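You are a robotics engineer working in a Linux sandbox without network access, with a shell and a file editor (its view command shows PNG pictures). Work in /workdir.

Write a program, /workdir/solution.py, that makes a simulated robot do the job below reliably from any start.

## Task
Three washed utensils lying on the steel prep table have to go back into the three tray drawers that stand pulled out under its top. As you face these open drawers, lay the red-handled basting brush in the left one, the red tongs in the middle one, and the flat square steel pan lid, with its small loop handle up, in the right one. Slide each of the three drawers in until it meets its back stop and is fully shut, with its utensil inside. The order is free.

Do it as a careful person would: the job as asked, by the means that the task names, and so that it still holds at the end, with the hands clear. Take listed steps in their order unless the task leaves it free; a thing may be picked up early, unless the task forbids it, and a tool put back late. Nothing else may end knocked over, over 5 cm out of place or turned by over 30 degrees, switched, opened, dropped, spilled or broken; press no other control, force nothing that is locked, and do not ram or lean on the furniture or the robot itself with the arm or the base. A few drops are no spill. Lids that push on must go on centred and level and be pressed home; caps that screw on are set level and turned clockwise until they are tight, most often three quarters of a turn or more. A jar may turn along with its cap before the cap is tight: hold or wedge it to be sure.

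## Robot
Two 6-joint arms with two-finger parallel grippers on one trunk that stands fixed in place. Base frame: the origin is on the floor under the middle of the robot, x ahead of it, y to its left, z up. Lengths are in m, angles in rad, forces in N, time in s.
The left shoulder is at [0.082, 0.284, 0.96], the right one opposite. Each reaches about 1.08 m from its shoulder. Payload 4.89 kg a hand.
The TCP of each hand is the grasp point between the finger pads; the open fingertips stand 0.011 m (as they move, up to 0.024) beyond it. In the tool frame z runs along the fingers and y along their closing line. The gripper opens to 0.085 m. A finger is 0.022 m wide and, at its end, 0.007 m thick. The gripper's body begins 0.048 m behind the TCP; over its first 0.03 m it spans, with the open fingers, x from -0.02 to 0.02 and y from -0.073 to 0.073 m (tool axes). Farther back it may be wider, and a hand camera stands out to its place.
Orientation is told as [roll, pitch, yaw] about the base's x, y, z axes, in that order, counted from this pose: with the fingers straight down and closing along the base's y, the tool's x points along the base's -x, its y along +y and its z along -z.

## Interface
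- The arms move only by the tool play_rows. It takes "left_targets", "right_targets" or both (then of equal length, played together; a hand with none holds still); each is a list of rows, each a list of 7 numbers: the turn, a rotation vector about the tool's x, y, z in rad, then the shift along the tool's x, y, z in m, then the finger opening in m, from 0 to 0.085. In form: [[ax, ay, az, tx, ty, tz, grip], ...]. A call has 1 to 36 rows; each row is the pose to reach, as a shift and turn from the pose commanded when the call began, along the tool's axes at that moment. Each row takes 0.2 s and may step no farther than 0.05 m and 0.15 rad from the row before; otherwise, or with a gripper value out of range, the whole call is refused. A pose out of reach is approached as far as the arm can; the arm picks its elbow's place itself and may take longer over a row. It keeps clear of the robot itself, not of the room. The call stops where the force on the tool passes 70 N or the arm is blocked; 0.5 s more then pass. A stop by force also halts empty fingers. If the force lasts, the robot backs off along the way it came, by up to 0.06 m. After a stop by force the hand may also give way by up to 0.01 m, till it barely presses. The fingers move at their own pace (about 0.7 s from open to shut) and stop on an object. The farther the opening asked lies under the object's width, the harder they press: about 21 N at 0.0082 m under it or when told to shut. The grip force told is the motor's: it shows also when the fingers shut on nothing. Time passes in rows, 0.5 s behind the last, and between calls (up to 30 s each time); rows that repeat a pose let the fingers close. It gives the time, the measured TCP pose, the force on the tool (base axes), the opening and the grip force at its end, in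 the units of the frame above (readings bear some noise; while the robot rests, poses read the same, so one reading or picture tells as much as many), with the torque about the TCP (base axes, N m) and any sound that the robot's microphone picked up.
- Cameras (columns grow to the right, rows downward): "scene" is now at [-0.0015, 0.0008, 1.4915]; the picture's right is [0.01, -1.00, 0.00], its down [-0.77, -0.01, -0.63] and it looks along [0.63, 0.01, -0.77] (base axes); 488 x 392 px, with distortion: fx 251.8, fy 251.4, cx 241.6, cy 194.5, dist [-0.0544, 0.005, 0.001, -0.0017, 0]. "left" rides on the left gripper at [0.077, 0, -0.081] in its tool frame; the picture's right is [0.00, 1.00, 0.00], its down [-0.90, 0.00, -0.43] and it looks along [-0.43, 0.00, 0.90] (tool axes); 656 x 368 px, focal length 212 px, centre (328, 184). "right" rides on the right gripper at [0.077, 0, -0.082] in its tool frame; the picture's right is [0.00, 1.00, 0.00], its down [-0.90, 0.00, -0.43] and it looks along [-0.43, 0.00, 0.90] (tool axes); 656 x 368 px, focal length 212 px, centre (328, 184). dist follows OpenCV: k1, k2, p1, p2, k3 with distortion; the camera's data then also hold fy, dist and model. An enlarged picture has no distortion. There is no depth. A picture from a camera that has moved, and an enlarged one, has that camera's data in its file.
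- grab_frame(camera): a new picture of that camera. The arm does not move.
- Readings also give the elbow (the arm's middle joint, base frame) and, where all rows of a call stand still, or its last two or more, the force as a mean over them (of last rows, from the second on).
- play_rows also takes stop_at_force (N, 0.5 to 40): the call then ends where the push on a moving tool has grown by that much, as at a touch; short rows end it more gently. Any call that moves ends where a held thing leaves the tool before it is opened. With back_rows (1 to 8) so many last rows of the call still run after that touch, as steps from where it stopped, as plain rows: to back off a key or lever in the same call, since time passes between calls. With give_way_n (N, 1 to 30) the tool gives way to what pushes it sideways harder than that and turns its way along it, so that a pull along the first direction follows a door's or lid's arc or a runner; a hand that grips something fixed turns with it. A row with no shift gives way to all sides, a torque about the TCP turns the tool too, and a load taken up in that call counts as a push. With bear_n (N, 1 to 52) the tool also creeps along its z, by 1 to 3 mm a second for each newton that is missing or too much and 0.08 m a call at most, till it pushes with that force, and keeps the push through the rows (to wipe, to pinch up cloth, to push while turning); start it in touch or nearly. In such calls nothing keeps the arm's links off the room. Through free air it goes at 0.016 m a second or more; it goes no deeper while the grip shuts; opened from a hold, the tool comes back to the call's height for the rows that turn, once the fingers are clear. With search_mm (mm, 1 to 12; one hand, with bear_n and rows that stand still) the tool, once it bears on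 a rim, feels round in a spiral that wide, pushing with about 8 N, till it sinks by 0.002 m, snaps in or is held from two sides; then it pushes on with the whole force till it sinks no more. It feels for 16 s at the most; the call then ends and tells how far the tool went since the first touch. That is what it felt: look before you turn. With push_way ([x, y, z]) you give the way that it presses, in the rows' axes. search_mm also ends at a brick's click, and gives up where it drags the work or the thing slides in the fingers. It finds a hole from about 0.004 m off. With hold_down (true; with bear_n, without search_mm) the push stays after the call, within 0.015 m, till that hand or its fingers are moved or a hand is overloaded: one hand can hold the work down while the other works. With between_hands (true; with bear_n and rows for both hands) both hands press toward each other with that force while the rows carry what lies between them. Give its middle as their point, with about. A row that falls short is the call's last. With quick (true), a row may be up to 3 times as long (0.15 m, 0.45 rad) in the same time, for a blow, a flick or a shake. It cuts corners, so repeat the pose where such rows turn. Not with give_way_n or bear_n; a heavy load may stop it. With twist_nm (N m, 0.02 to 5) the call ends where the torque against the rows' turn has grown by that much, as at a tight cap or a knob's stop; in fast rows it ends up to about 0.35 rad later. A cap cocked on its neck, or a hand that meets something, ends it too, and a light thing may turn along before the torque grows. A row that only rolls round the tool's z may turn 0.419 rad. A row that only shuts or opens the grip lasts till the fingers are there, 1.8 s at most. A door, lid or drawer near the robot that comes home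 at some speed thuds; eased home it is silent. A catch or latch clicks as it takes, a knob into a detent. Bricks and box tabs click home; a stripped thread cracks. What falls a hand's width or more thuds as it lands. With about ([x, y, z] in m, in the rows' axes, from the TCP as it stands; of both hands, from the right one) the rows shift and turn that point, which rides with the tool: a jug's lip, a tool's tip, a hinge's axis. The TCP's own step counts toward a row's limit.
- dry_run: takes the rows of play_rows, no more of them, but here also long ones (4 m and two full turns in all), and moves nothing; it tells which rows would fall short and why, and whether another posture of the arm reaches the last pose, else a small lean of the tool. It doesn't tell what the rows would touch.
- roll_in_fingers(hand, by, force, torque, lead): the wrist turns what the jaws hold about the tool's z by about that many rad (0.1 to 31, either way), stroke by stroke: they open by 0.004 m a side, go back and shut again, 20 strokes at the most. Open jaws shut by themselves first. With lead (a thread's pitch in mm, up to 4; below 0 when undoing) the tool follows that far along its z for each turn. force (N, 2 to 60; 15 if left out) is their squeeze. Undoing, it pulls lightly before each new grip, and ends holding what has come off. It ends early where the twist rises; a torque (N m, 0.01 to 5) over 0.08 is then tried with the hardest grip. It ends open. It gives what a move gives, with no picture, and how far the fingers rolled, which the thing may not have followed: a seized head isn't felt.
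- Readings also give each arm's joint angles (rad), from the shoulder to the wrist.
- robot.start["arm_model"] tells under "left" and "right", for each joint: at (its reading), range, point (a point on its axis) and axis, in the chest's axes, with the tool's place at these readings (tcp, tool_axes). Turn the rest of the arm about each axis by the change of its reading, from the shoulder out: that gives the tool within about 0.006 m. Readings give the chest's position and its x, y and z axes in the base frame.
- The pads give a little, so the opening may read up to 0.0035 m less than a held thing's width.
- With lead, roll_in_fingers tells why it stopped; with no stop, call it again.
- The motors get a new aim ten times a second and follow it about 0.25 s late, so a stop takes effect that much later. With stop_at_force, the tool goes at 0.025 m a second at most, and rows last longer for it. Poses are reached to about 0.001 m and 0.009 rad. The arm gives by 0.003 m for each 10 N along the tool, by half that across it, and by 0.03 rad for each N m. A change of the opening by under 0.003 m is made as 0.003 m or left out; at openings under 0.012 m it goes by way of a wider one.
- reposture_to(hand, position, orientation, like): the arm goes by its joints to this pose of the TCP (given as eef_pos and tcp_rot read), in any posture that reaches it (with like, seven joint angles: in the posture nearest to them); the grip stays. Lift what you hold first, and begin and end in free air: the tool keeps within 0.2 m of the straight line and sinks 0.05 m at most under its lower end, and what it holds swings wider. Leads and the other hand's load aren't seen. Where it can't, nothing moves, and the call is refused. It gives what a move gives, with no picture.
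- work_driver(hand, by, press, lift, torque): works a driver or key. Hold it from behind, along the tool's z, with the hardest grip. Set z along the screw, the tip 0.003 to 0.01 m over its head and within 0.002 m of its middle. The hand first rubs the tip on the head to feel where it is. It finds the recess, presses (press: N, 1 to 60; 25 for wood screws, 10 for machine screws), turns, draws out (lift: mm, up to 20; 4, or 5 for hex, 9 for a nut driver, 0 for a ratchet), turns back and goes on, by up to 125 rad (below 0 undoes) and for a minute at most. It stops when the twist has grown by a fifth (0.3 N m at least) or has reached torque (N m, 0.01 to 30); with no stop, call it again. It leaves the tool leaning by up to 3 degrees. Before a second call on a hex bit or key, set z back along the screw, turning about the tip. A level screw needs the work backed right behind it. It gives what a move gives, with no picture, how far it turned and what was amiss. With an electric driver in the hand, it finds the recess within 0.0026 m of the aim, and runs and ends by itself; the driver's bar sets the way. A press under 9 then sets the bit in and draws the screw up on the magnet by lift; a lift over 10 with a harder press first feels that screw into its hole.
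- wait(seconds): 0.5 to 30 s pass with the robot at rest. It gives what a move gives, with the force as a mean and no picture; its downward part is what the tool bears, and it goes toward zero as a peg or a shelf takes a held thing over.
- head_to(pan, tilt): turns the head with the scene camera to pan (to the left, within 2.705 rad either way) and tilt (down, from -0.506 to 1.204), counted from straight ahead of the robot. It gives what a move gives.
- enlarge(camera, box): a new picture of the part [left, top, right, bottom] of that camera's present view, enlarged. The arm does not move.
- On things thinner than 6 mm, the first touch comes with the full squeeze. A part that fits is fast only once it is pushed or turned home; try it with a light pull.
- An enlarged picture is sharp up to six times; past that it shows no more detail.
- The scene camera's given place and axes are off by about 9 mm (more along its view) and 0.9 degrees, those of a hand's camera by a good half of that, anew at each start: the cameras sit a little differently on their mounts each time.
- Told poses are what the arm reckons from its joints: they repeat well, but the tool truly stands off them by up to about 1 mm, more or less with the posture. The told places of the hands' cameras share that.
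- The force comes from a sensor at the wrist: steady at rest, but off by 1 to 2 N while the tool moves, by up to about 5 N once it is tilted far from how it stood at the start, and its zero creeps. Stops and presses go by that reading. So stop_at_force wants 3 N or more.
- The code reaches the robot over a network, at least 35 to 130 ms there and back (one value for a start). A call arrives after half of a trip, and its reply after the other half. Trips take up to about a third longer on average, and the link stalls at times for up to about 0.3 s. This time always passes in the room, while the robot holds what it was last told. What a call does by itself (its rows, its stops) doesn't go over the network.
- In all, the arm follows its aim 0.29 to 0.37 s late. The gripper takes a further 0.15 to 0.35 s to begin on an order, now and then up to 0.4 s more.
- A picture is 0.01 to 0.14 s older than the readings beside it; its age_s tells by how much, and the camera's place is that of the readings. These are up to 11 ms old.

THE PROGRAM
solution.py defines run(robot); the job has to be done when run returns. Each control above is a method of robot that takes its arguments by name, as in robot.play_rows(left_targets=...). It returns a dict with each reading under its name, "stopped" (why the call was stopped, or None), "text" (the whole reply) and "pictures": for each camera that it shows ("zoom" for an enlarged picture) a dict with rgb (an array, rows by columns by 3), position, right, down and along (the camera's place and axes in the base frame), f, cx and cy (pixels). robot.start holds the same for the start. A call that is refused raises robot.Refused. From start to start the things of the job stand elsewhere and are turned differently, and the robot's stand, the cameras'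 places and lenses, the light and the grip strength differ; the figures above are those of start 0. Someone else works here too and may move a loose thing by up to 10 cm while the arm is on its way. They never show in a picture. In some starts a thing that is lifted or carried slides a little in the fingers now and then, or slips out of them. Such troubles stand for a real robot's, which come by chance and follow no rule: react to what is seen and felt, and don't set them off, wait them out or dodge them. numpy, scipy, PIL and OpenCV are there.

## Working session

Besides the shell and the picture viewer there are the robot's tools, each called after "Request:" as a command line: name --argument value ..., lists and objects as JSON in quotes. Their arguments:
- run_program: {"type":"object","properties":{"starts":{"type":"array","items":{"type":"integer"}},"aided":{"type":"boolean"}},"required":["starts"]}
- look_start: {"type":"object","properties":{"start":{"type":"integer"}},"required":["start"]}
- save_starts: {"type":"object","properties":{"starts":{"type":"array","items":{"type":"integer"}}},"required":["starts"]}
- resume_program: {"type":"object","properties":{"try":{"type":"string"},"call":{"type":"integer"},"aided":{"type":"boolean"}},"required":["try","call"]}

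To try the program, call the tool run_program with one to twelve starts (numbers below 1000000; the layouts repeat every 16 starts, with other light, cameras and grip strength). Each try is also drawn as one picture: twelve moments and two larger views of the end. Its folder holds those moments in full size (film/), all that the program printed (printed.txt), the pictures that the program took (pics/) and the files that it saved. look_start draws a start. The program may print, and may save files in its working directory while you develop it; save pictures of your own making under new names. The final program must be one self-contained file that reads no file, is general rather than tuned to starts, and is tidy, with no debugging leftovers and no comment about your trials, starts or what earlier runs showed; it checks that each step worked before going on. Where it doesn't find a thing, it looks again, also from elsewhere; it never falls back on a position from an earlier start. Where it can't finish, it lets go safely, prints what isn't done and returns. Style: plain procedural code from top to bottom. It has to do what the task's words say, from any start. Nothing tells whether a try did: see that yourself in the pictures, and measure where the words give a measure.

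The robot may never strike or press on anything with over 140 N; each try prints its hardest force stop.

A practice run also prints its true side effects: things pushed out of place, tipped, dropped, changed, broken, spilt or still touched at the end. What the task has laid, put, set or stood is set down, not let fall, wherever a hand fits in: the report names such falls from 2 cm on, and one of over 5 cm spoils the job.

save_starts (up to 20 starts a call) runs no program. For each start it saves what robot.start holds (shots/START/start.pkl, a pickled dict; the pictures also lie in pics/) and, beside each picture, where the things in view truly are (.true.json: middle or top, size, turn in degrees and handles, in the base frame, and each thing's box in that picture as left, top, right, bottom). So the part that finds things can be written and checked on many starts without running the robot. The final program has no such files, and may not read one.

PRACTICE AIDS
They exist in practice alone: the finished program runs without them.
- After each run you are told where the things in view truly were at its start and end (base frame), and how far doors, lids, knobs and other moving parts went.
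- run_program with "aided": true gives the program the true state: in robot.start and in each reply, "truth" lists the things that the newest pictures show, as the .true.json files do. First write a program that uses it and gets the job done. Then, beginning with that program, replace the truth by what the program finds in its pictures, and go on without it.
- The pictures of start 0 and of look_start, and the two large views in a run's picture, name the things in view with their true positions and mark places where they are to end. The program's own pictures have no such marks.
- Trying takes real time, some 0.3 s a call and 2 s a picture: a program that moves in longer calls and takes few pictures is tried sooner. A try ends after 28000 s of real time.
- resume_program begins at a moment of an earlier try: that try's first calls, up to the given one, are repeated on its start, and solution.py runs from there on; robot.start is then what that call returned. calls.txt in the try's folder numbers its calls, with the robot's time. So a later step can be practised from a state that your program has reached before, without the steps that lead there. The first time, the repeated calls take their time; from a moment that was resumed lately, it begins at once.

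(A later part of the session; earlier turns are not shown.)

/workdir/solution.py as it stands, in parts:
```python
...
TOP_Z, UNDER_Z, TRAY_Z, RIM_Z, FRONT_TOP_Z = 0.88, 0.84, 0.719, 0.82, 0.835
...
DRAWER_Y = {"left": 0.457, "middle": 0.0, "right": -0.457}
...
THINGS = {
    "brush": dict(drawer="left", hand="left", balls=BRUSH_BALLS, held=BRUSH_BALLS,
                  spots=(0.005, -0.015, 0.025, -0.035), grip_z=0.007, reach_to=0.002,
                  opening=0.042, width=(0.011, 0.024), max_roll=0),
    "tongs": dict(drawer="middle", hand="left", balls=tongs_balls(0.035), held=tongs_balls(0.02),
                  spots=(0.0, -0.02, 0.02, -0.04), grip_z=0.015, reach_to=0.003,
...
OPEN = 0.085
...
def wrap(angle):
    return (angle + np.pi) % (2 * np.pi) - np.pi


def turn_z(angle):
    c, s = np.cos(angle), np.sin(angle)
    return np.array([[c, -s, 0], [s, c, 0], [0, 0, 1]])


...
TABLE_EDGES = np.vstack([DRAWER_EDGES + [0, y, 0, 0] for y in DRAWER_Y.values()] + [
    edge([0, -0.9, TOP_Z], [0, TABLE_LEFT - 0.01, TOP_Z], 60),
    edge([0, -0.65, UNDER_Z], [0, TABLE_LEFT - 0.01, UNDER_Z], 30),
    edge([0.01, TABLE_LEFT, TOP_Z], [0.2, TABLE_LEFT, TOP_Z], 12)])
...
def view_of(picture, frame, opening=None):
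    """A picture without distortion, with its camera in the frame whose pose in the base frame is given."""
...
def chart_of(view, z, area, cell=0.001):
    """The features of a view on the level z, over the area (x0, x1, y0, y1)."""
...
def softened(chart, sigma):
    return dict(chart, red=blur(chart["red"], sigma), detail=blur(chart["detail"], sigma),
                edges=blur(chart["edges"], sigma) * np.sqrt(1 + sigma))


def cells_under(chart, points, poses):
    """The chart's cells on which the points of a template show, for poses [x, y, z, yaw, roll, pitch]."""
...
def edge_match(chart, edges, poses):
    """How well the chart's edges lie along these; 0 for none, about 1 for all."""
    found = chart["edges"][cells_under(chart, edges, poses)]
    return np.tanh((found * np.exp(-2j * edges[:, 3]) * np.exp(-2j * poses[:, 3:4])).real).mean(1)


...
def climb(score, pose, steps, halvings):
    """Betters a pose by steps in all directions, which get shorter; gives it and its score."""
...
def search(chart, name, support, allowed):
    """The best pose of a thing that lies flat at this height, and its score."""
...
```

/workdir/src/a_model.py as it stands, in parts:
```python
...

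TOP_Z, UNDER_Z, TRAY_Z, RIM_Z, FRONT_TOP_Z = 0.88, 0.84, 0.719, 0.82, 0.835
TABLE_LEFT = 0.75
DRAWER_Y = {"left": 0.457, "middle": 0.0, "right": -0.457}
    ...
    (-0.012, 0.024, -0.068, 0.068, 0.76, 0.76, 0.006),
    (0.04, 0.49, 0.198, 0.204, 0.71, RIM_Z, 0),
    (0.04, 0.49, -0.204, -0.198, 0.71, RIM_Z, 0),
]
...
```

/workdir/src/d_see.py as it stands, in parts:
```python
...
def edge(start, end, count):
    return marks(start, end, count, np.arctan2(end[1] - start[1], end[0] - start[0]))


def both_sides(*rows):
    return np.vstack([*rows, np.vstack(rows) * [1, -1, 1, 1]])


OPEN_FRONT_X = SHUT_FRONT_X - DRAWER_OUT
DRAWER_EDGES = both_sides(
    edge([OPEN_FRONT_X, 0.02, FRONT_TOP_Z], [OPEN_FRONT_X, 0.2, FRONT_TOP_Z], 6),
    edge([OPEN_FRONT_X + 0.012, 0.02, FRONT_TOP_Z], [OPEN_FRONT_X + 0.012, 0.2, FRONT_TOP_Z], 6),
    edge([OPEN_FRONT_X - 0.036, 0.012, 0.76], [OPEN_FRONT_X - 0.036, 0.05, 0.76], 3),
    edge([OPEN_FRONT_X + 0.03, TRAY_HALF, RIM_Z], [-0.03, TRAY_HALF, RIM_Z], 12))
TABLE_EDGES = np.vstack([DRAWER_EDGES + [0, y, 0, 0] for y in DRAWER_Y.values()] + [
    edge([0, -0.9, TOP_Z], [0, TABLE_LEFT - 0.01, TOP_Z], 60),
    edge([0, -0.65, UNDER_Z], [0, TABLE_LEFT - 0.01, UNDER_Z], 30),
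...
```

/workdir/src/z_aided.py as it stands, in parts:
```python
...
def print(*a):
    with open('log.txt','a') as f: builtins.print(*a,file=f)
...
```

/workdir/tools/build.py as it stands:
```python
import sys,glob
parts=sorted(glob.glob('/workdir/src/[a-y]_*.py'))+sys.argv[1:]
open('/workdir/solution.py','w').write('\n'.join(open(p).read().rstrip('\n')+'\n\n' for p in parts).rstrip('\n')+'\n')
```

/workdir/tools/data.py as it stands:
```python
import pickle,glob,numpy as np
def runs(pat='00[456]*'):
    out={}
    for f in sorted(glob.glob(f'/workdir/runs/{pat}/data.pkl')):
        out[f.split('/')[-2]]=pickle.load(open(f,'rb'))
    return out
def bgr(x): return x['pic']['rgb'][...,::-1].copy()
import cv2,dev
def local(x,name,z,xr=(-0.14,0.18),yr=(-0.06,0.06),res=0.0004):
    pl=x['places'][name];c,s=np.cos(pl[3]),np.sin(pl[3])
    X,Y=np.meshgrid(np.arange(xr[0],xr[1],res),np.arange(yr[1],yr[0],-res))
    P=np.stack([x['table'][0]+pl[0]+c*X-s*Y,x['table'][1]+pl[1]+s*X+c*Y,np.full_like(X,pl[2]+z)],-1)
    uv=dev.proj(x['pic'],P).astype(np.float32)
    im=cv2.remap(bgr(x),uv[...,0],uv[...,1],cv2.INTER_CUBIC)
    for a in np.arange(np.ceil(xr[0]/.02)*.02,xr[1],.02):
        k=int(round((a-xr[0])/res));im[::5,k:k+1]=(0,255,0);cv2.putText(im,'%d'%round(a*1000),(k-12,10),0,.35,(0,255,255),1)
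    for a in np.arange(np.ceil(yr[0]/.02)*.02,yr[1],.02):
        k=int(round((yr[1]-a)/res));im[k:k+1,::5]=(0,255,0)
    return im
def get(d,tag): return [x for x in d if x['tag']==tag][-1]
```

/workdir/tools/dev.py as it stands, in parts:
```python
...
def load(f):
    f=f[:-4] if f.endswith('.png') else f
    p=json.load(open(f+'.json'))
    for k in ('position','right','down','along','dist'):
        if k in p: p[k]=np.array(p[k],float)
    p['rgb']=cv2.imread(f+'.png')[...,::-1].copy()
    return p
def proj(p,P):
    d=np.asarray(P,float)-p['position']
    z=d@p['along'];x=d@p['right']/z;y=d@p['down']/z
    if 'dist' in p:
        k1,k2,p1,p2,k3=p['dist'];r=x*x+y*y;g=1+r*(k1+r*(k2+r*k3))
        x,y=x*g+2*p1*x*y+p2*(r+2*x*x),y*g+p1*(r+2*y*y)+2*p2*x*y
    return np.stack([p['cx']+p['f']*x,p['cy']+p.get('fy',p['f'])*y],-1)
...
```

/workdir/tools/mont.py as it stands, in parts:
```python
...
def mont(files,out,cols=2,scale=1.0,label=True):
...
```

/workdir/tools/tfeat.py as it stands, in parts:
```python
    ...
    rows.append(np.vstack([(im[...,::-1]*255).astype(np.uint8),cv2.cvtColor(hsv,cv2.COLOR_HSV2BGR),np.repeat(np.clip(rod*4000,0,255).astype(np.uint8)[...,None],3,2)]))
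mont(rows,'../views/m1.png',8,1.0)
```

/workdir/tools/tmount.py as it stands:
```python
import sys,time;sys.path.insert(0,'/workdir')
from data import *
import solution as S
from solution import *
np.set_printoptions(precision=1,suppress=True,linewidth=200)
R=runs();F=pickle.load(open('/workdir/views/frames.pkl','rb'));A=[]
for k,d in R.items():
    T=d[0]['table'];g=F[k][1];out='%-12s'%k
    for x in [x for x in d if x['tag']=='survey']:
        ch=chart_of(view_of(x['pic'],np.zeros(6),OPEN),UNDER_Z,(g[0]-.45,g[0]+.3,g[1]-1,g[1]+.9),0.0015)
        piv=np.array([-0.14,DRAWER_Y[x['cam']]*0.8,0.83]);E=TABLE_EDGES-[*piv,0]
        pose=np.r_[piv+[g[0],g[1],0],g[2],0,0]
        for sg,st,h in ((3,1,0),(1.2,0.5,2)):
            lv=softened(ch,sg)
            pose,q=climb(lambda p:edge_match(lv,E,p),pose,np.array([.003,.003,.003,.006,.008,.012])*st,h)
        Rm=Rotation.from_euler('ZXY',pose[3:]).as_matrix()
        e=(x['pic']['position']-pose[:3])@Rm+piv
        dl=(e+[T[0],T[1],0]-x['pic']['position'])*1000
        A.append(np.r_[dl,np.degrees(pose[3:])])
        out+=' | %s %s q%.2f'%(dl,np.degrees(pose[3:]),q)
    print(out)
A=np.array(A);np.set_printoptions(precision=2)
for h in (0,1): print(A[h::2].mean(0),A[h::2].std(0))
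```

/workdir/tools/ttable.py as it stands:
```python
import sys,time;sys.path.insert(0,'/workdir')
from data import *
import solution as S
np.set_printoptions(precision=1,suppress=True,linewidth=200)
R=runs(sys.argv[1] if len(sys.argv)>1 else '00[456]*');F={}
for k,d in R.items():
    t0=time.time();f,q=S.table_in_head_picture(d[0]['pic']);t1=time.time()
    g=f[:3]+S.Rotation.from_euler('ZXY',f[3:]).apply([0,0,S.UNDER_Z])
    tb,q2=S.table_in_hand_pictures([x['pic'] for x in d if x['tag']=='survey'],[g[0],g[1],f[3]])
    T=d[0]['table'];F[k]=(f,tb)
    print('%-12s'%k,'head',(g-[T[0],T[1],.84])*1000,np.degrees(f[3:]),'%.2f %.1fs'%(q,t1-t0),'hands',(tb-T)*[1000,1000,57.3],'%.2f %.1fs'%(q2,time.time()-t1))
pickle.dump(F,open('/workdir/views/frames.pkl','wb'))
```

```bash
cd /workdir/tools; cat > tedges.py <<'E'
import sys,time;sys.path.insert(0,'/workdir')
from data import *;from mont import mont
from solution import *
R=runs()
# cross sections: response of lines along y at (X,z); of lines along x at (Y,z)
def acc(kind,ar,zr,along):
    a=np.arange(*ar,0.001);z=np.arange(zr[1],zr[0],-0.001);S=np.zeros((len(z),len(a)));N=S+1e-6
    for ch in CH:
        for t in along:
            A,Z=np.meshgrid(a,z)
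            P=np.stack([A,0*A+t,Z] if kind=='y' else [0*A+t,A,Z],-1).reshape(-1,3)
            c=cells_under(ch,P,np.zeros((1,6)));s=ch['seen'][c].reshape(A.shape)
            S+=np.tanh(ch['edges'][c].real.reshape(A.shape)*(-1 if kind=='y' else 1))*s;N+=s
    im=cv2.applyColorMap(np.clip(S/N*350,0,255).astype(np.uint8),cv2.COLORMAP_JET);im=cv2.resize(im,None,fx=4,fy=4,interpolation=cv2.INTER_NEAREST)
    for v in np.arange(np.ceil(ar[0]/.02)*.02,ar[1],.02):
        k=int(round((v-ar[0])*4000));im[::6,k+2]=255;cv2.putText(im,'%d'%round(v*1000),(k-12,10),0,.4,(255,255,255),1)
    for v in np.arange(np.ceil(zr[0]/.02)*.02,zr[1],.02):
        k=min(int(round((zr[1]-v)*4000))+2,len(im)-1);im[k,::6]=255;cv2.putText(im,'%d'%round(v*1000),(0,k),0,.4,(255,255,255),1)
    return im
CH=[]
for k,d in R.items():
    for x in d:
        if x['cam']!='scene' and x['tag'].split('_')[0] in('survey','check','pre','over'):
            CH.append(chart_of(view_of(x['pic'],np.r_[x['table'][:2],0,0,0,0],x['grip']),UNDER_Z,(-.45,.3,-1,.95),0.0015))
            for q in('red','detail'):CH[-1].pop(q)
            CH[-1]['edges']=CH[-1]['edges'].astype(np.complex64)
ys=[m+s for m in(.457,0,-.457) for s in(-.04,0,.04)]
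ims=[acc('y',(-.335,-.225),(.70,.86),ys),acc('y',(-.05,.06),(.76,.92),[m+s for m in(.457,-.457) for s in(-.15,-.1,0,.1,.15)]),
 acc('x',(.17,.28),(.70,.86),[-.22,-.17,-.12,-.07]),acc('x',(-.28,-.17),(.70,.86),[-.22,-.17,-.12,-.07]),
 acc('x',(.61,.72),(.70,.86),[-.22,-.17,-.12,-.07]),acc('x',(-.72,-.61),(.70,.86),[-.22,-.17,-.12,-.07]),acc('x',(.70,.81),(.76,.92),[.02,.05,.1,.15])]
mont(ims,'../views/m1.png',4,1.0)
x=get(R['006_start10'],'survey');y=[x for x in R['006_start10'] if x['tag']=='survey'][0];out=[]
for x in (y,x):
    im=cv2.resize(bgr(x)[:260],None,fx=3,fy=3,interpolation=cv2.INTER_CUBIC)
    for u,v in dev.proj(x['pic'],TABLE_EDGES[:,:3]+[*x['table'][:2],0]): cv2.circle(im,(int(u*3+1),int(v*3+1)),2,(0,255,0),-1)
    out.append(im)
mont(out,'../views/m2.png',1,1.0)
E
python3 tedges.py
```

```text
(no output)
```

View /workdir/views/m1.png

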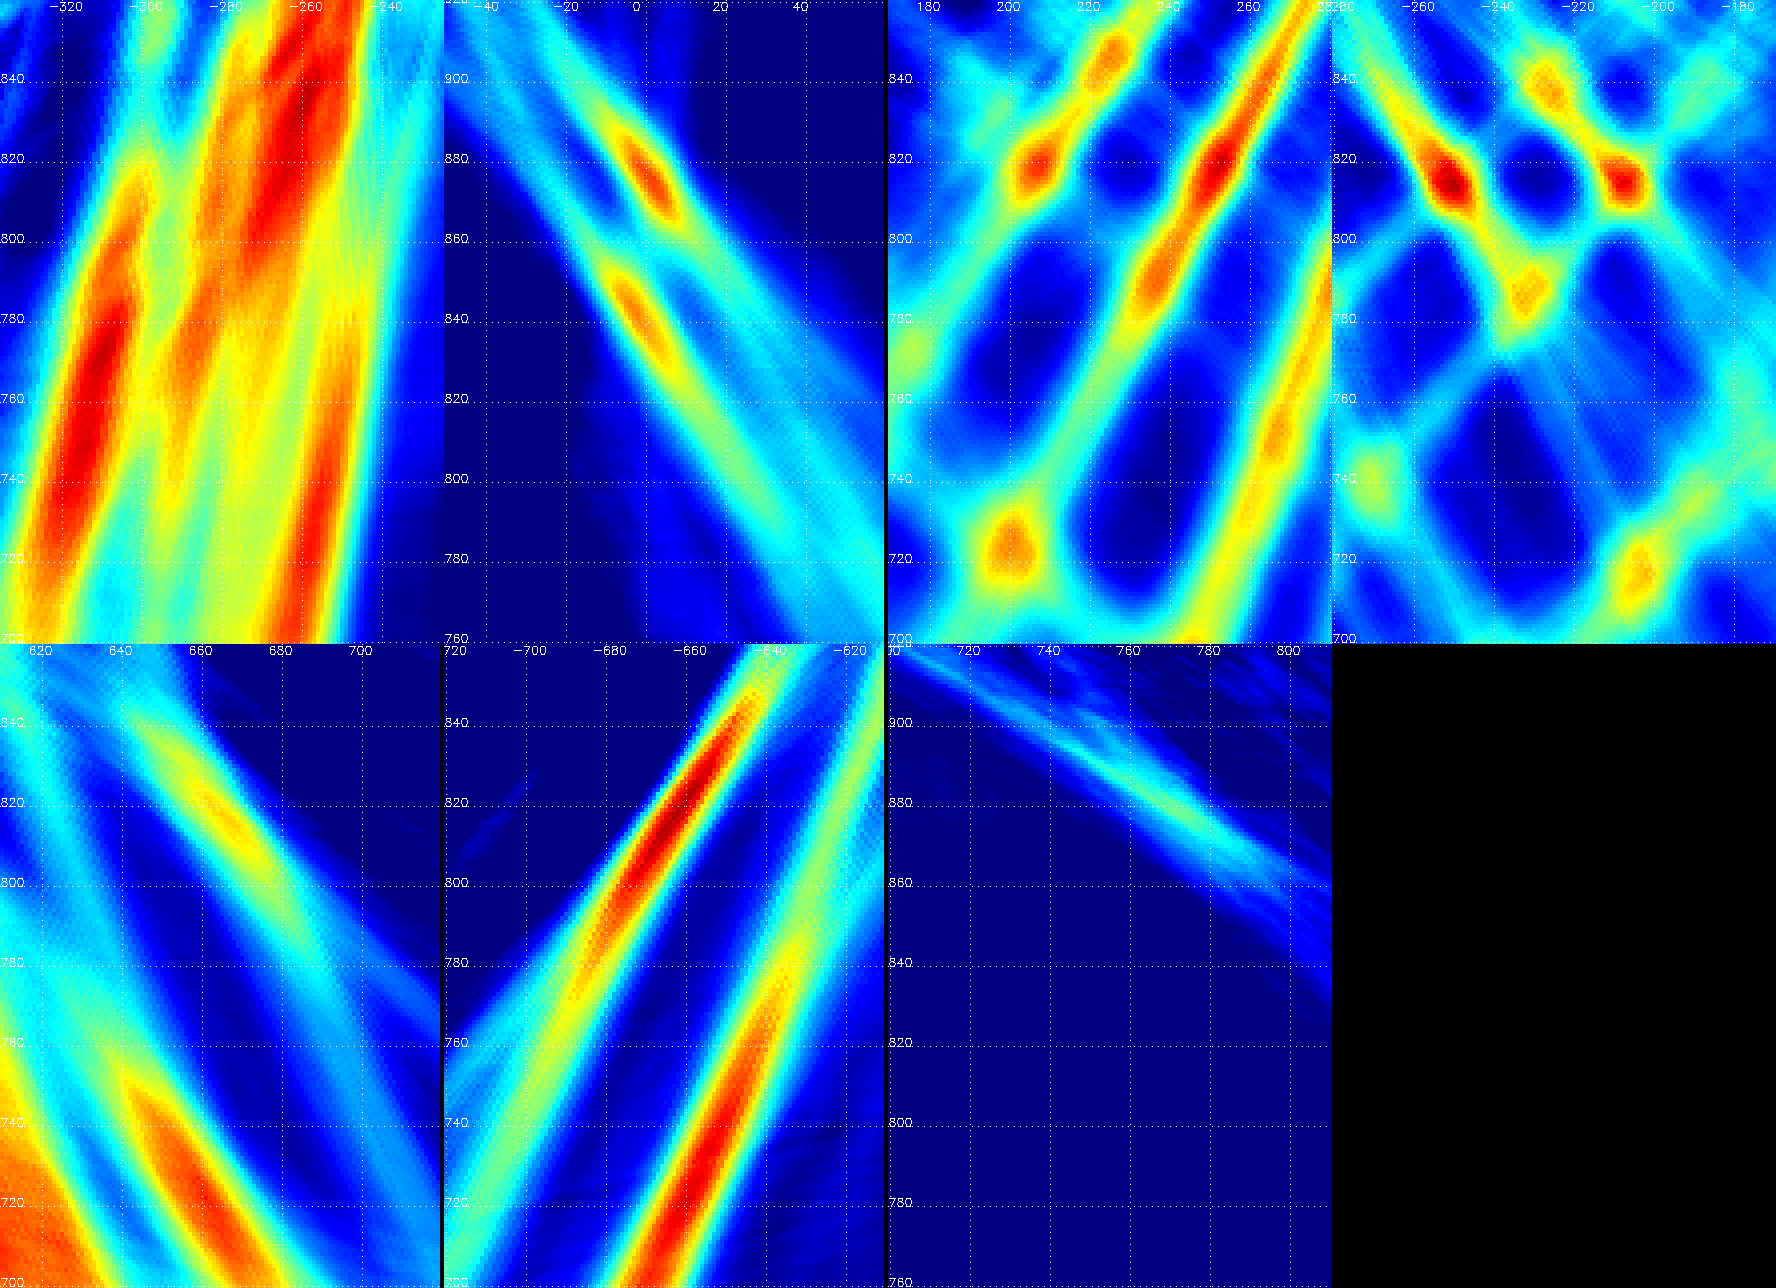

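View /workdir/views/m2.png

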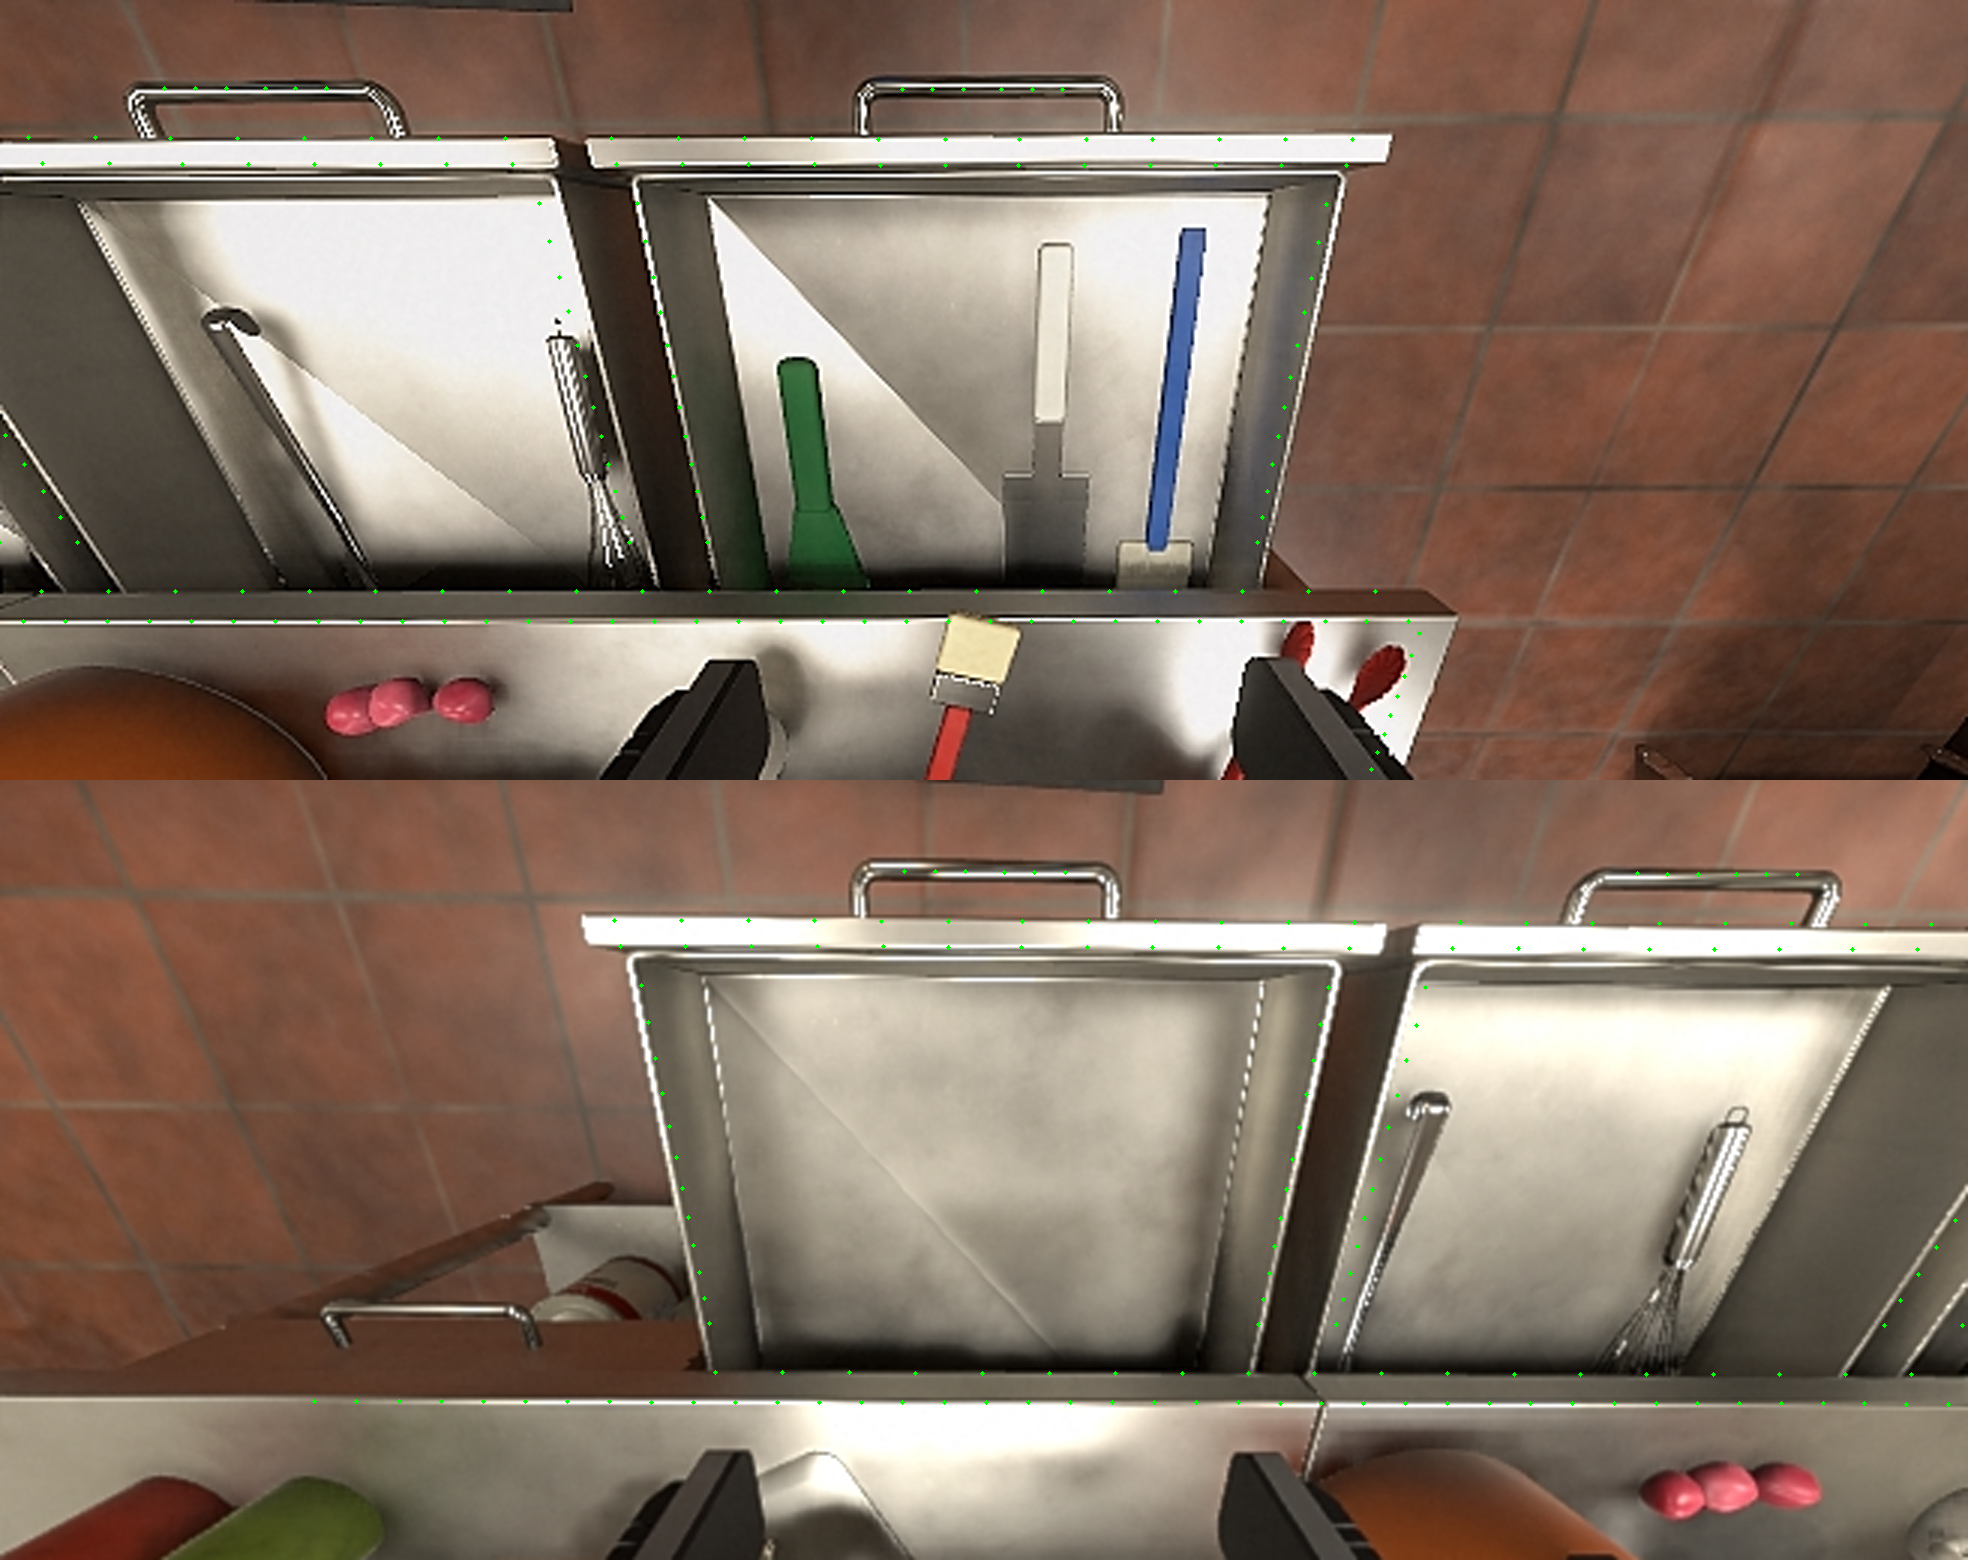

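```bash
cd /workdir; python3 - <<'E'
s=open('src/a_model.py').read()
s=s.replace('TABLE_LEFT = 0.75','TABLE_LEFT = 0.77').replace('0.88, 0.84, 0.719, 0.82, 0.835','0.88, 0.84, 0.719, 0.818, 0.835')
s=s.replace('(0.04, 0.49, 0.198, 0.204, 0.71, RIM_Z, 0)','(0.04, 0.49, 0.2, 0.21, 0.71, RIM_Z, 0)').replace('(0.04, 0.49, -0.204, -0.198, 0.71, RIM_Z, 0)','(0.04, 0.49, -0.21, -0.2, 0.71, RIM_Z, 0)')
open('src/a_model.py','w').write(s)
s=open('src/d_see.py').read()
a=s.index('DRAWER_EDGES =');b=s.index('TABLE_EDGES =')
s=s[:a]+'''DRAWER_EDGES = both_sides(
    edge([OPEN_FRONT_X - 0.001, 0.02, FRONT_TOP_Z], [OPEN_FRONT_X - 0.001, 0.2, FRONT_TOP_Z], 6),
    edge([OPEN_FRONT_X + 0.012, 0.02, FRONT_TOP_Z], [OPEN_FRONT_X + 0.012, 0.2, FRONT_TOP_Z], 6),
    edge([OPEN_FRONT_X - 0.037, 0.012, 0.76], [OPEN_FRONT_X - 0.037, 0.05, 0.76], 3),
    edge([OPEN_FRONT_X - 0.026, 0.068, 0.76], [OPEN_FRONT_X - 0.018, 0.068, 0.76], 2),
    edge([OPEN_FRONT_X + 0.03, 0.2065, RIM_Z], [-0.03, 0.2065, RIM_Z], 12))
'''+s[b:]
s=s.replace("edge([0, -0.9, TOP_Z], [0, TABLE_LEFT - 0.01, TOP_Z], 60)","edge([0, -0.9, TOP_Z - 0.001], [0, TABLE_LEFT - 0.01, TOP_Z - 0.001], 60)")
open('src/d_see.py','w').write(s)
E
python3 tools/build.py; cd tools; python3 ttable.py; python3 tmount.py
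```

```text
004_start0   head [-2.   8.5 13. ] [-0.   0.  -0.5] 0.75 1.6s hands [-1.  -5.5  0.1] 0.91 0.6s
005_start14  head [1.  7.2 3.5] [ 0.6  1.  -0.2] 0.72 1.6s hands [2.5 0.2 0.5] 0.87 0.5s
005_start15  head [11.  -7.5 10.4] [-0.  -0.3 -0.7] 0.72 1.6s hands [ 2.5  2.5 -0.2] 0.84 0.6s
005_start2   head [  5.   17.2 -12. ] [0.1 0.7 0. ] 0.71 1.6s hands [-5.5  0.2  0.4] 0.87 0.5s
005_start4   head [ 23.5 -11.8 -10. ] [ 0.1  0.7 -0.2] 0.74 1.4s hands [ 3.  -0.3 -0.1] 0.94 0.5s
005_start7   head [-11.   14.5 -12.7] [-0.   1.   0.3] 0.71 1.5s hands [-2.5  7.5  0.3] 1.03 0.5s
005_start8   head [ 17.  -13.8  -1.8] [ 0.6 -0.5 -0.6] 0.75 1.6s hands [ 6.5 -4.8  0.1] 1.01 0.6s
006_start1   head [ -6.   10.2 -10.6] [ 0.8 -0.7 -0.7] 0.76 1.6s hands [-4.5 -1.8 -0.2] 0.95 0.6s
006_start10  head [  2.5   0.7 -21. ] [0.6 0.2 0. ] 0.74 1.6s hands [ 1.5  0.7 -0. ] 1.03 0.6s
006_start11  head [ 6.  -4.9 11.5] [-0.9  0.5 -0.5] 0.71 1.7s hands [ 2.   6.1 -0. ] 0.99 0.6s
006_start12  head [ 1.5 24.7 -2.8] [ 0.8  0.7 -0.1] 0.76 1.4s hands [-3.   3.7  0.1] 0.99 0.6s
006_start13  head [-8.  15.9  0.2] [ 0.9 -0.3 -0.1] 0.75 1.6s hands [-2.  -3.1 -0.2] 0.99 0.5s
006_start3   head [  5.   5. -13.] [-0.   0.   0.5] 0.70 1.5s hands [-2.  -5.   0.2] 1.05 0.5s
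006_start5   head [ 8.  21.  11.6] [-0.   0.  -1.3] 0.73 1.7s hands [ 3.  -1.   0.2] 0.92 0.5s
006_start6   head [ -5.5  -8.3 -10.7] [0.1 0.2 0.1] 0.70 1.5s hands [-1.5  2.7 -0.1] 1.03 0.5s
006_start9   head [-14.5  -8.2   7.7] [-0.3  0.7 -0.1] 0.74 1.4s hands [-3.   2.3  0.2] 0.91 0.5s
004_start0   | [-6.1  1.6 -4.5] [-0.5  0.3  1.2] q0.53 | [ 3.1 -0.6  6. ] [-0.9 -0.5 -0.5] q0.55
005_start14  | [  1.   -5.8 -10.7] [ 0.  -0.1  1.1] q0.54 | [-2.5  4.3  2.1] [-0.   0.1 -0.5] q0.53
005_start15  | [-9.  -5.5  3.5] [0.3 0.3 0.6] q0.56 | [ 8.  -7.8 13.5] [-0.6 -0.4 -1.3] q0.55
005_start2   | [-2.4 -1.6  3. ] [-0.2 -0.5  1.4] q0.54 | [ 0.1 -0.8 -4.4] [-0.   0.3  0.3] q0.53
005_start4   | [-9.7 -7.9 -9.8] [-0.   0.2  1.1] q0.54 | [0.7 1.7 8. ] [ 0.4  0.1 -0.7] q0.55
005_start7   | [-2.6 -2.8  2.6] [-0.   0.4  0.9] q0.56 | [-1.9 -5.3  1.9] [0.4 0.2 0. ] q0.53
005_start8   | [-12.2   1.   -3. ] [ 0.3 -0.1  1. ] q0.54 | [-3.3 -1.   5.7] [-0.3 -0.6 -0.7] q0.56
006_start1   | [-10.3   1.4   2.7] [-0.   0.1  1.4] q0.55 | [-0.4 -0.4  4.5] [0.5 0.2 0.8] q0.53
006_start10  | [-3.8 -0.3  1.4] [0.4 0.3 0.5] q0.56 | [-0.9 -4.8  3.6] [-0.4 -0.3  0. ] q0.54
006_start11  | [-5.7 -2.  -4. ] [0.9 0.1 0.8] q0.55 | [-2.4 -6.8  0.9] [-0.3  0.2  0.3] q0.52
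006_start12  | [-7.5 -2.6 -3.8] [0.6 0.3 1.7] q0.56 | [ 7.3 -3.6  7.7] [-0.4  0.  -0.7] q0.53
006_start13  | [-17.1   0.2  -0.7] [-0.3 -0.2  2.1] q0.54 | [-1.9  5.8  1.5] [0.6 0.5 0.5] q0.52
006_start3   | [-11.1   2.3  -2.8] [0.2 0.  1.9] q0.54 | [ 1.9 -2.4  3.4] [ 0.1 -0.5 -0.3] q0.54
006_start5   | [ -3.6   0.2 -10.6] [ 0.5 -0.1  0.7] q0.53 | [ 0.8 -3.5  6.6] [ 0.1 -0.2 -0.7] q0.55
006_start6   | [-3.7 -3.1 -6.6] [0.  0.  0.7] q0.54 | [ 4.5 -2.  -0. ] [ 0.   0.  -0.3] q0.53
006_start9   | [-5.4  5.1  8.8] [ 0.4 -0.1  1.2] q0.55 | [-0.4  8.1  1.7] [0.4 0.7 0.1] q0.53
[-6.82 -1.23 -2.16  0.18  0.05  1.14] [4.4  3.26 5.45 0.35 0.24 0.45]
[ 0.8  -1.2   3.92 -0.04 -0.   -0.22] [3.27 4.28 3.95 0.4  0.36 0.53]
```

```bash
cd /workdir/tools; cat > tmount.py <<'E'
import sys,time;sys.path.insert(0,'/workdir')
from data import *
import solution as S
from solution import *
np.set_printoptions(precision=1,suppress=True,linewidth=200)
R=runs();F=pickle.load(open('/workdir/views/frames.pkl','rb'));A=[]
for k,d in R.items():
    T=d[0]['table'];g=F[k][1];out='%-12s'%k
    for x in [x for x in d if x['tag']=='survey']:
        ch=chart_of(view_of(x['pic'],np.zeros(6),OPEN),UNDER_Z,(g[0]-.45,g[0]+.3,g[1]-1,g[1]+.9),0.0015)
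        piv=np.array([-0.1,DRAWER_Y[x['cam']],0.83]);E=TABLE_EDGES-[*piv,0];E=E[np.abs(E[:,1])<0.33]
        pose=np.r_[piv+[g[0],g[1],0],g[2],0,0]
        for sg,st,h in ((3,1,0),(1.5,0.5,2)):
            lv=softened(ch,sg)
            pose,q=climb(lambda p:edge_match(lv,E,p),pose,np.array([.003,.003,.003,.006,0,0])*st,h)
        dl=(pose[:3]-piv-[T[0],T[1],0])*1000
        A.append(np.r_[dl,np.degrees(pose[3:4])])
        out+=' | %s %s q%.2f'%(dl,np.degrees(pose[3:4]),q)
    print(out)
A=np.array(A);np.set_printoptions(precision=2)
for h in (0,1): print(A[h::2].mean(0),A[h::2].std(0))
M=(A[0::2]+A[1::2])/2;print(M.mean(0),M.std(0),np.abs(M).max(0))
E
python3 tmount.py | tail -8
```

```text
006_start13  | [ 1.  -5.  -5.2] [0.] q0.87 | [-2.4  1.4 -3. ] [0.4] q0.92
006_start3   | [-3.9 -2.7 -1.1] [0.2] q0.88 | [-0.1 -1.6 -2.6] [0.2] q0.92
006_start5   | [-0.8 -3.2  8.2] [0.5] q0.86 | [ 4.5  2.  -4.5] [0.3] q0.91
006_start6   | [-1.1  2.   3.8] [0.1] q0.87 | [-2.6  2.7  0. ] [-0.1] q0.91
006_start9   | [ -3.4  -6.  -13.5] [0.4] q0.87 | [-0.   1.9 -4.1] [0.2] q0.92
[-1.71  0.8  -0.8   0.16] [3.97 4.62 5.65 0.33]
[ 1.03  2.16 -3.96  0.03] [3.77 3.55 3.9  0.39]
[-0.34  1.48 -2.38  0.09] [2.97 3.34 3.33 0.24] [6.86 7.51 8.81 0.63]
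```

```bash
cd /workdir/tools; cat > tsee.py <<'E'
import sys,time;sys.path.insert(0,'/workdir')
from data import *
from solution import *
import multiprocessing as mp
R=runs();F=pickle.load(open('/workdir/views/frames.pkl','rb'))
def one(k):
    d=R[k];out=[]
    for x in d:
        t=x['tag'].split('_')
        if t[0] not in('zoomL','zoomR','pre','near','check'): continue
        head=x['cam']=='scene'
        v=view_of(x['pic'],F[k][0] if head else np.r_[x['table'][:2],0,0,0,0],None if head else x['grip'])
        z=TRAY_Z if t[0]=='check' else TOP_Z
        m={'zoomL':.5,'zoomR':-.5}.get(t[0]) or v['eye'][1]
        area=(-0.3,0.15,m-.3,m+.3) if t[0]=='check' else (-0.1,0.42,m-.35,m+.35)
        t0=time.time();ch=chart_of(v,z+0.015,area)
        for n in THINGS:
            al=(lambda p:(p[:,0]>-0.25)&(p[:,0]<0.05)) if t[0]=='check' else (lambda p:(p[:,0]>0)&(p[:,0]<0.33)&(p[:,1]<TABLE_LEFT))
            pose,q=search(ch,n,z,al);tr=x['places'].get(n)
            target=(t[-1]==n) or (t[0]=='zoomL' and n!='lid') or (t[0]=='zoomR' and n=='lid')
            e=None
            if pose is not None and tr is not None and abs(tr[2]-z)<0.01:
                dy=wrap(pose[3]-tr[3]) if n!='lid' else wrap(2*(pose[3]-tr[3]))/2
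                e=np.r_[((pose[:3]-tr[:3])@turn_z(tr[3]))[:2]*1000,np.degrees(dy)]
            out.append((k,x['tag'],n,target,q,e,pose,time.time()-t0))
    return out
if __name__=='__main__':
    cv2.setNumThreads(1)
    with mp.Pool(2) as P: O=sum(P.map(one,list(R)),[])
    pickle.dump(O,open('/workdir/views/see.pkl','wb'))
    np.set_printoptions(precision=2,suppress=True,linewidth=200)
    good=lambda o:o[5] is not None and np.hypot(*o[5][:2])<25 and abs(o[5][2])<12
    for n in THINGS:
        for t in('zoom','pre','near','check'):
            L=[o for o in O if o[2]==n and o[1].startswith(t) and o[3]];G=[o for o in L if good(o)];E=np.array([o[5] for o in G])
            print(n,t,'%d/%d'%(len(G),len(L)),'q',np.sort([o[4] for o in G])[[0,1,len(G)//2]],'mean',E.mean(0),'sd',E.std(0),'max',np.abs(E).max(0))
            for o in L:
                if not good(o): print('   MISS',o[0],o[1],'%.2f'%o[4],o[5],o[6])
        W=sorted([o for o in O if o[2]==n and not good(o) and not o[3]],key=lambda o:-o[4])[:6]
        for o in W: print('   false',o[0],o[1],'%.2f'%o[4],o[5],o[6][:4])
    print('time',np.mean([o[7] for o in O if o[2]=='lid']))
E
time python3 tsee.py
```

```text
brush zoom 16/16 q [1.06 1.06 1.18] mean [-3.07 -1.58  0.76] sd [3.17 4.05 1.28] max [7.37 8.41 3.56]
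brush pre 19/20 q [1.23 1.24 1.32] mean [-1.66  1.14 -0.24] sd [5.42 2.96 0.86] max [14.6   6.35  1.72]
   MISS 005_start4 pre_brush 0.00 None None
brush near 17/19 q [0.98 1.12 1.2 ] mean [-0.93  1.46 -0.18] sd [6.48 3.31 0.93] max [18.2   7.65  2.41]
   MISS 005_start4 near_brush 0.00 None None
   MISS 006_start5 near_brush 0.83 [-100.16  108.96 -169.57] [0.07 0.55 0.88 3.24 0.   0.  ]
brush check 16/16 q [1.31 1.32 1.38] mean [-1.95  1.52 -0.08] sd [4.71 4.   0.59] max [14.33  8.16  1.17]
   false 005_start14 near_tongs 0.87 None [0.17 0.64 0.88 4.28]
   false 005_start2 check_tongs 0.85 [  69.47 -419.69  -28.87] [-0.01 -0.    0.72  5.78]
   false 005_start15 check_lid 0.84 [  -72.34 -1158.69     0.86] [-0.15 -0.74  0.72  0.01]
   false 005_start8 check_lid 0.83 [ -254.47 -1126.11   -10.84] [-0.16 -0.76  0.72  6.27]
   false 006_start6 check_lid 0.83 [ -259.39 -1122.14   -11.16] [-0.16 -0.76  0.72 -0.02]
   false 005_start2 pre_tongs 0.82 None [0.24 0.58 0.88 0.17]
tongs zoom 16/16 q [0.67 0.69 0.85] mean [ 3.56 -0.58  0.03] sd [4.54 2.65 0.71] max [11.33  5.52  1.44]
tongs pre 16/16 q [0.83 0.83 0.91] mean [ 2.19 -0.25 -0.17] sd [5.93 3.56 0.66] max [11.87  5.81  1.58]
tongs near 16/16 q [0.71 0.73 0.82] mean [ 3.9  -0.28  0.01] sd [7.24 3.73 0.76] max [16.19  7.2   1.58]
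tongs check 16/16 q [0.87 0.88 0.92] mean [ 2.31 -0.16  0.01] sd [4.04 4.59 0.46] max [9.16 7.46 0.84]
   false 006_start1 zoomR 0.68 [  69.59 -783.66  -11.7 ] [ 0.2  -0.26  0.88  6.08]
   false 005_start7 zoomR 0.68 [-355.7  -785.69  -40.42] [ 0.24 -0.27  0.88  6.12]
   false 004_start0 zoomR 0.67 [ 101.04 -783.22   -6.29] [ 0.24 -0.26  0.88  6.17]
   false 005_start4 zoomR 0.65 [ -92.02 -794.79  -24.27] [ 0.26 -0.25  0.88  6.17]
   false 005_start2 zoomR 0.63 [207.6  802.28 140.86] [ 0.2  -0.28  0.88  5.88]
   false 006_start10 zoomR 0.63 [-346.2  846.2 -172.6] [ 0.22 -0.26  0.88 -0.18]
lid zoom 15/16 q [1.22 1.22 1.34] mean [-0.52  0.94  0.  ] sd [5.99 3.68 0.92] max [9.28 6.88 2.17]
   MISS 005_start15 zoomR 0.88 [-240.23  -48.85  -73.14] [ 0.19 -0.28  0.88  2.95  0.    0.  ]
lid pre 17/17 q [1.38 1.38 1.51] mean [-0.08 -0.11  0.28] sd [3.31 3.63 0.96] max [6.37 6.49 2.58]
lid near 17/17 q [1.05 1.06 1.33] mean [-0.   -0.06  0.32] sd [3.08 3.11 1.09] max [4.96 5.89 2.15]
lid check 16/16 q [1.4  1.42 1.64] mean [0.85 0.92 0.08] sd [3.5  2.88 0.83] max [6.18 6.15 1.86]
   false 006_start1 check_brush 1.29 None [-0.01  0.46  0.72  3.14]
   false 005_start2 check_brush 1.27 None [-0.18  0.49  0.72 -0.  ]
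   false 006_start10 check_brush 1.26 None [-0.    0.47  0.72  0.02]
   false 006_start12 check_brush 1.24 None [-0.17  0.49  0.72  3.15]
   false 006_start5 check_brush 1.23 None [-0.1   0.32  0.72  0.  ]
   false 006_start6 check_brush 1.21 None [-0.01  0.47  0.72  0.  ]
time 0.49713081282538335
real	0m47.627s
user	1m29.666s
sys	0m2.566s
```

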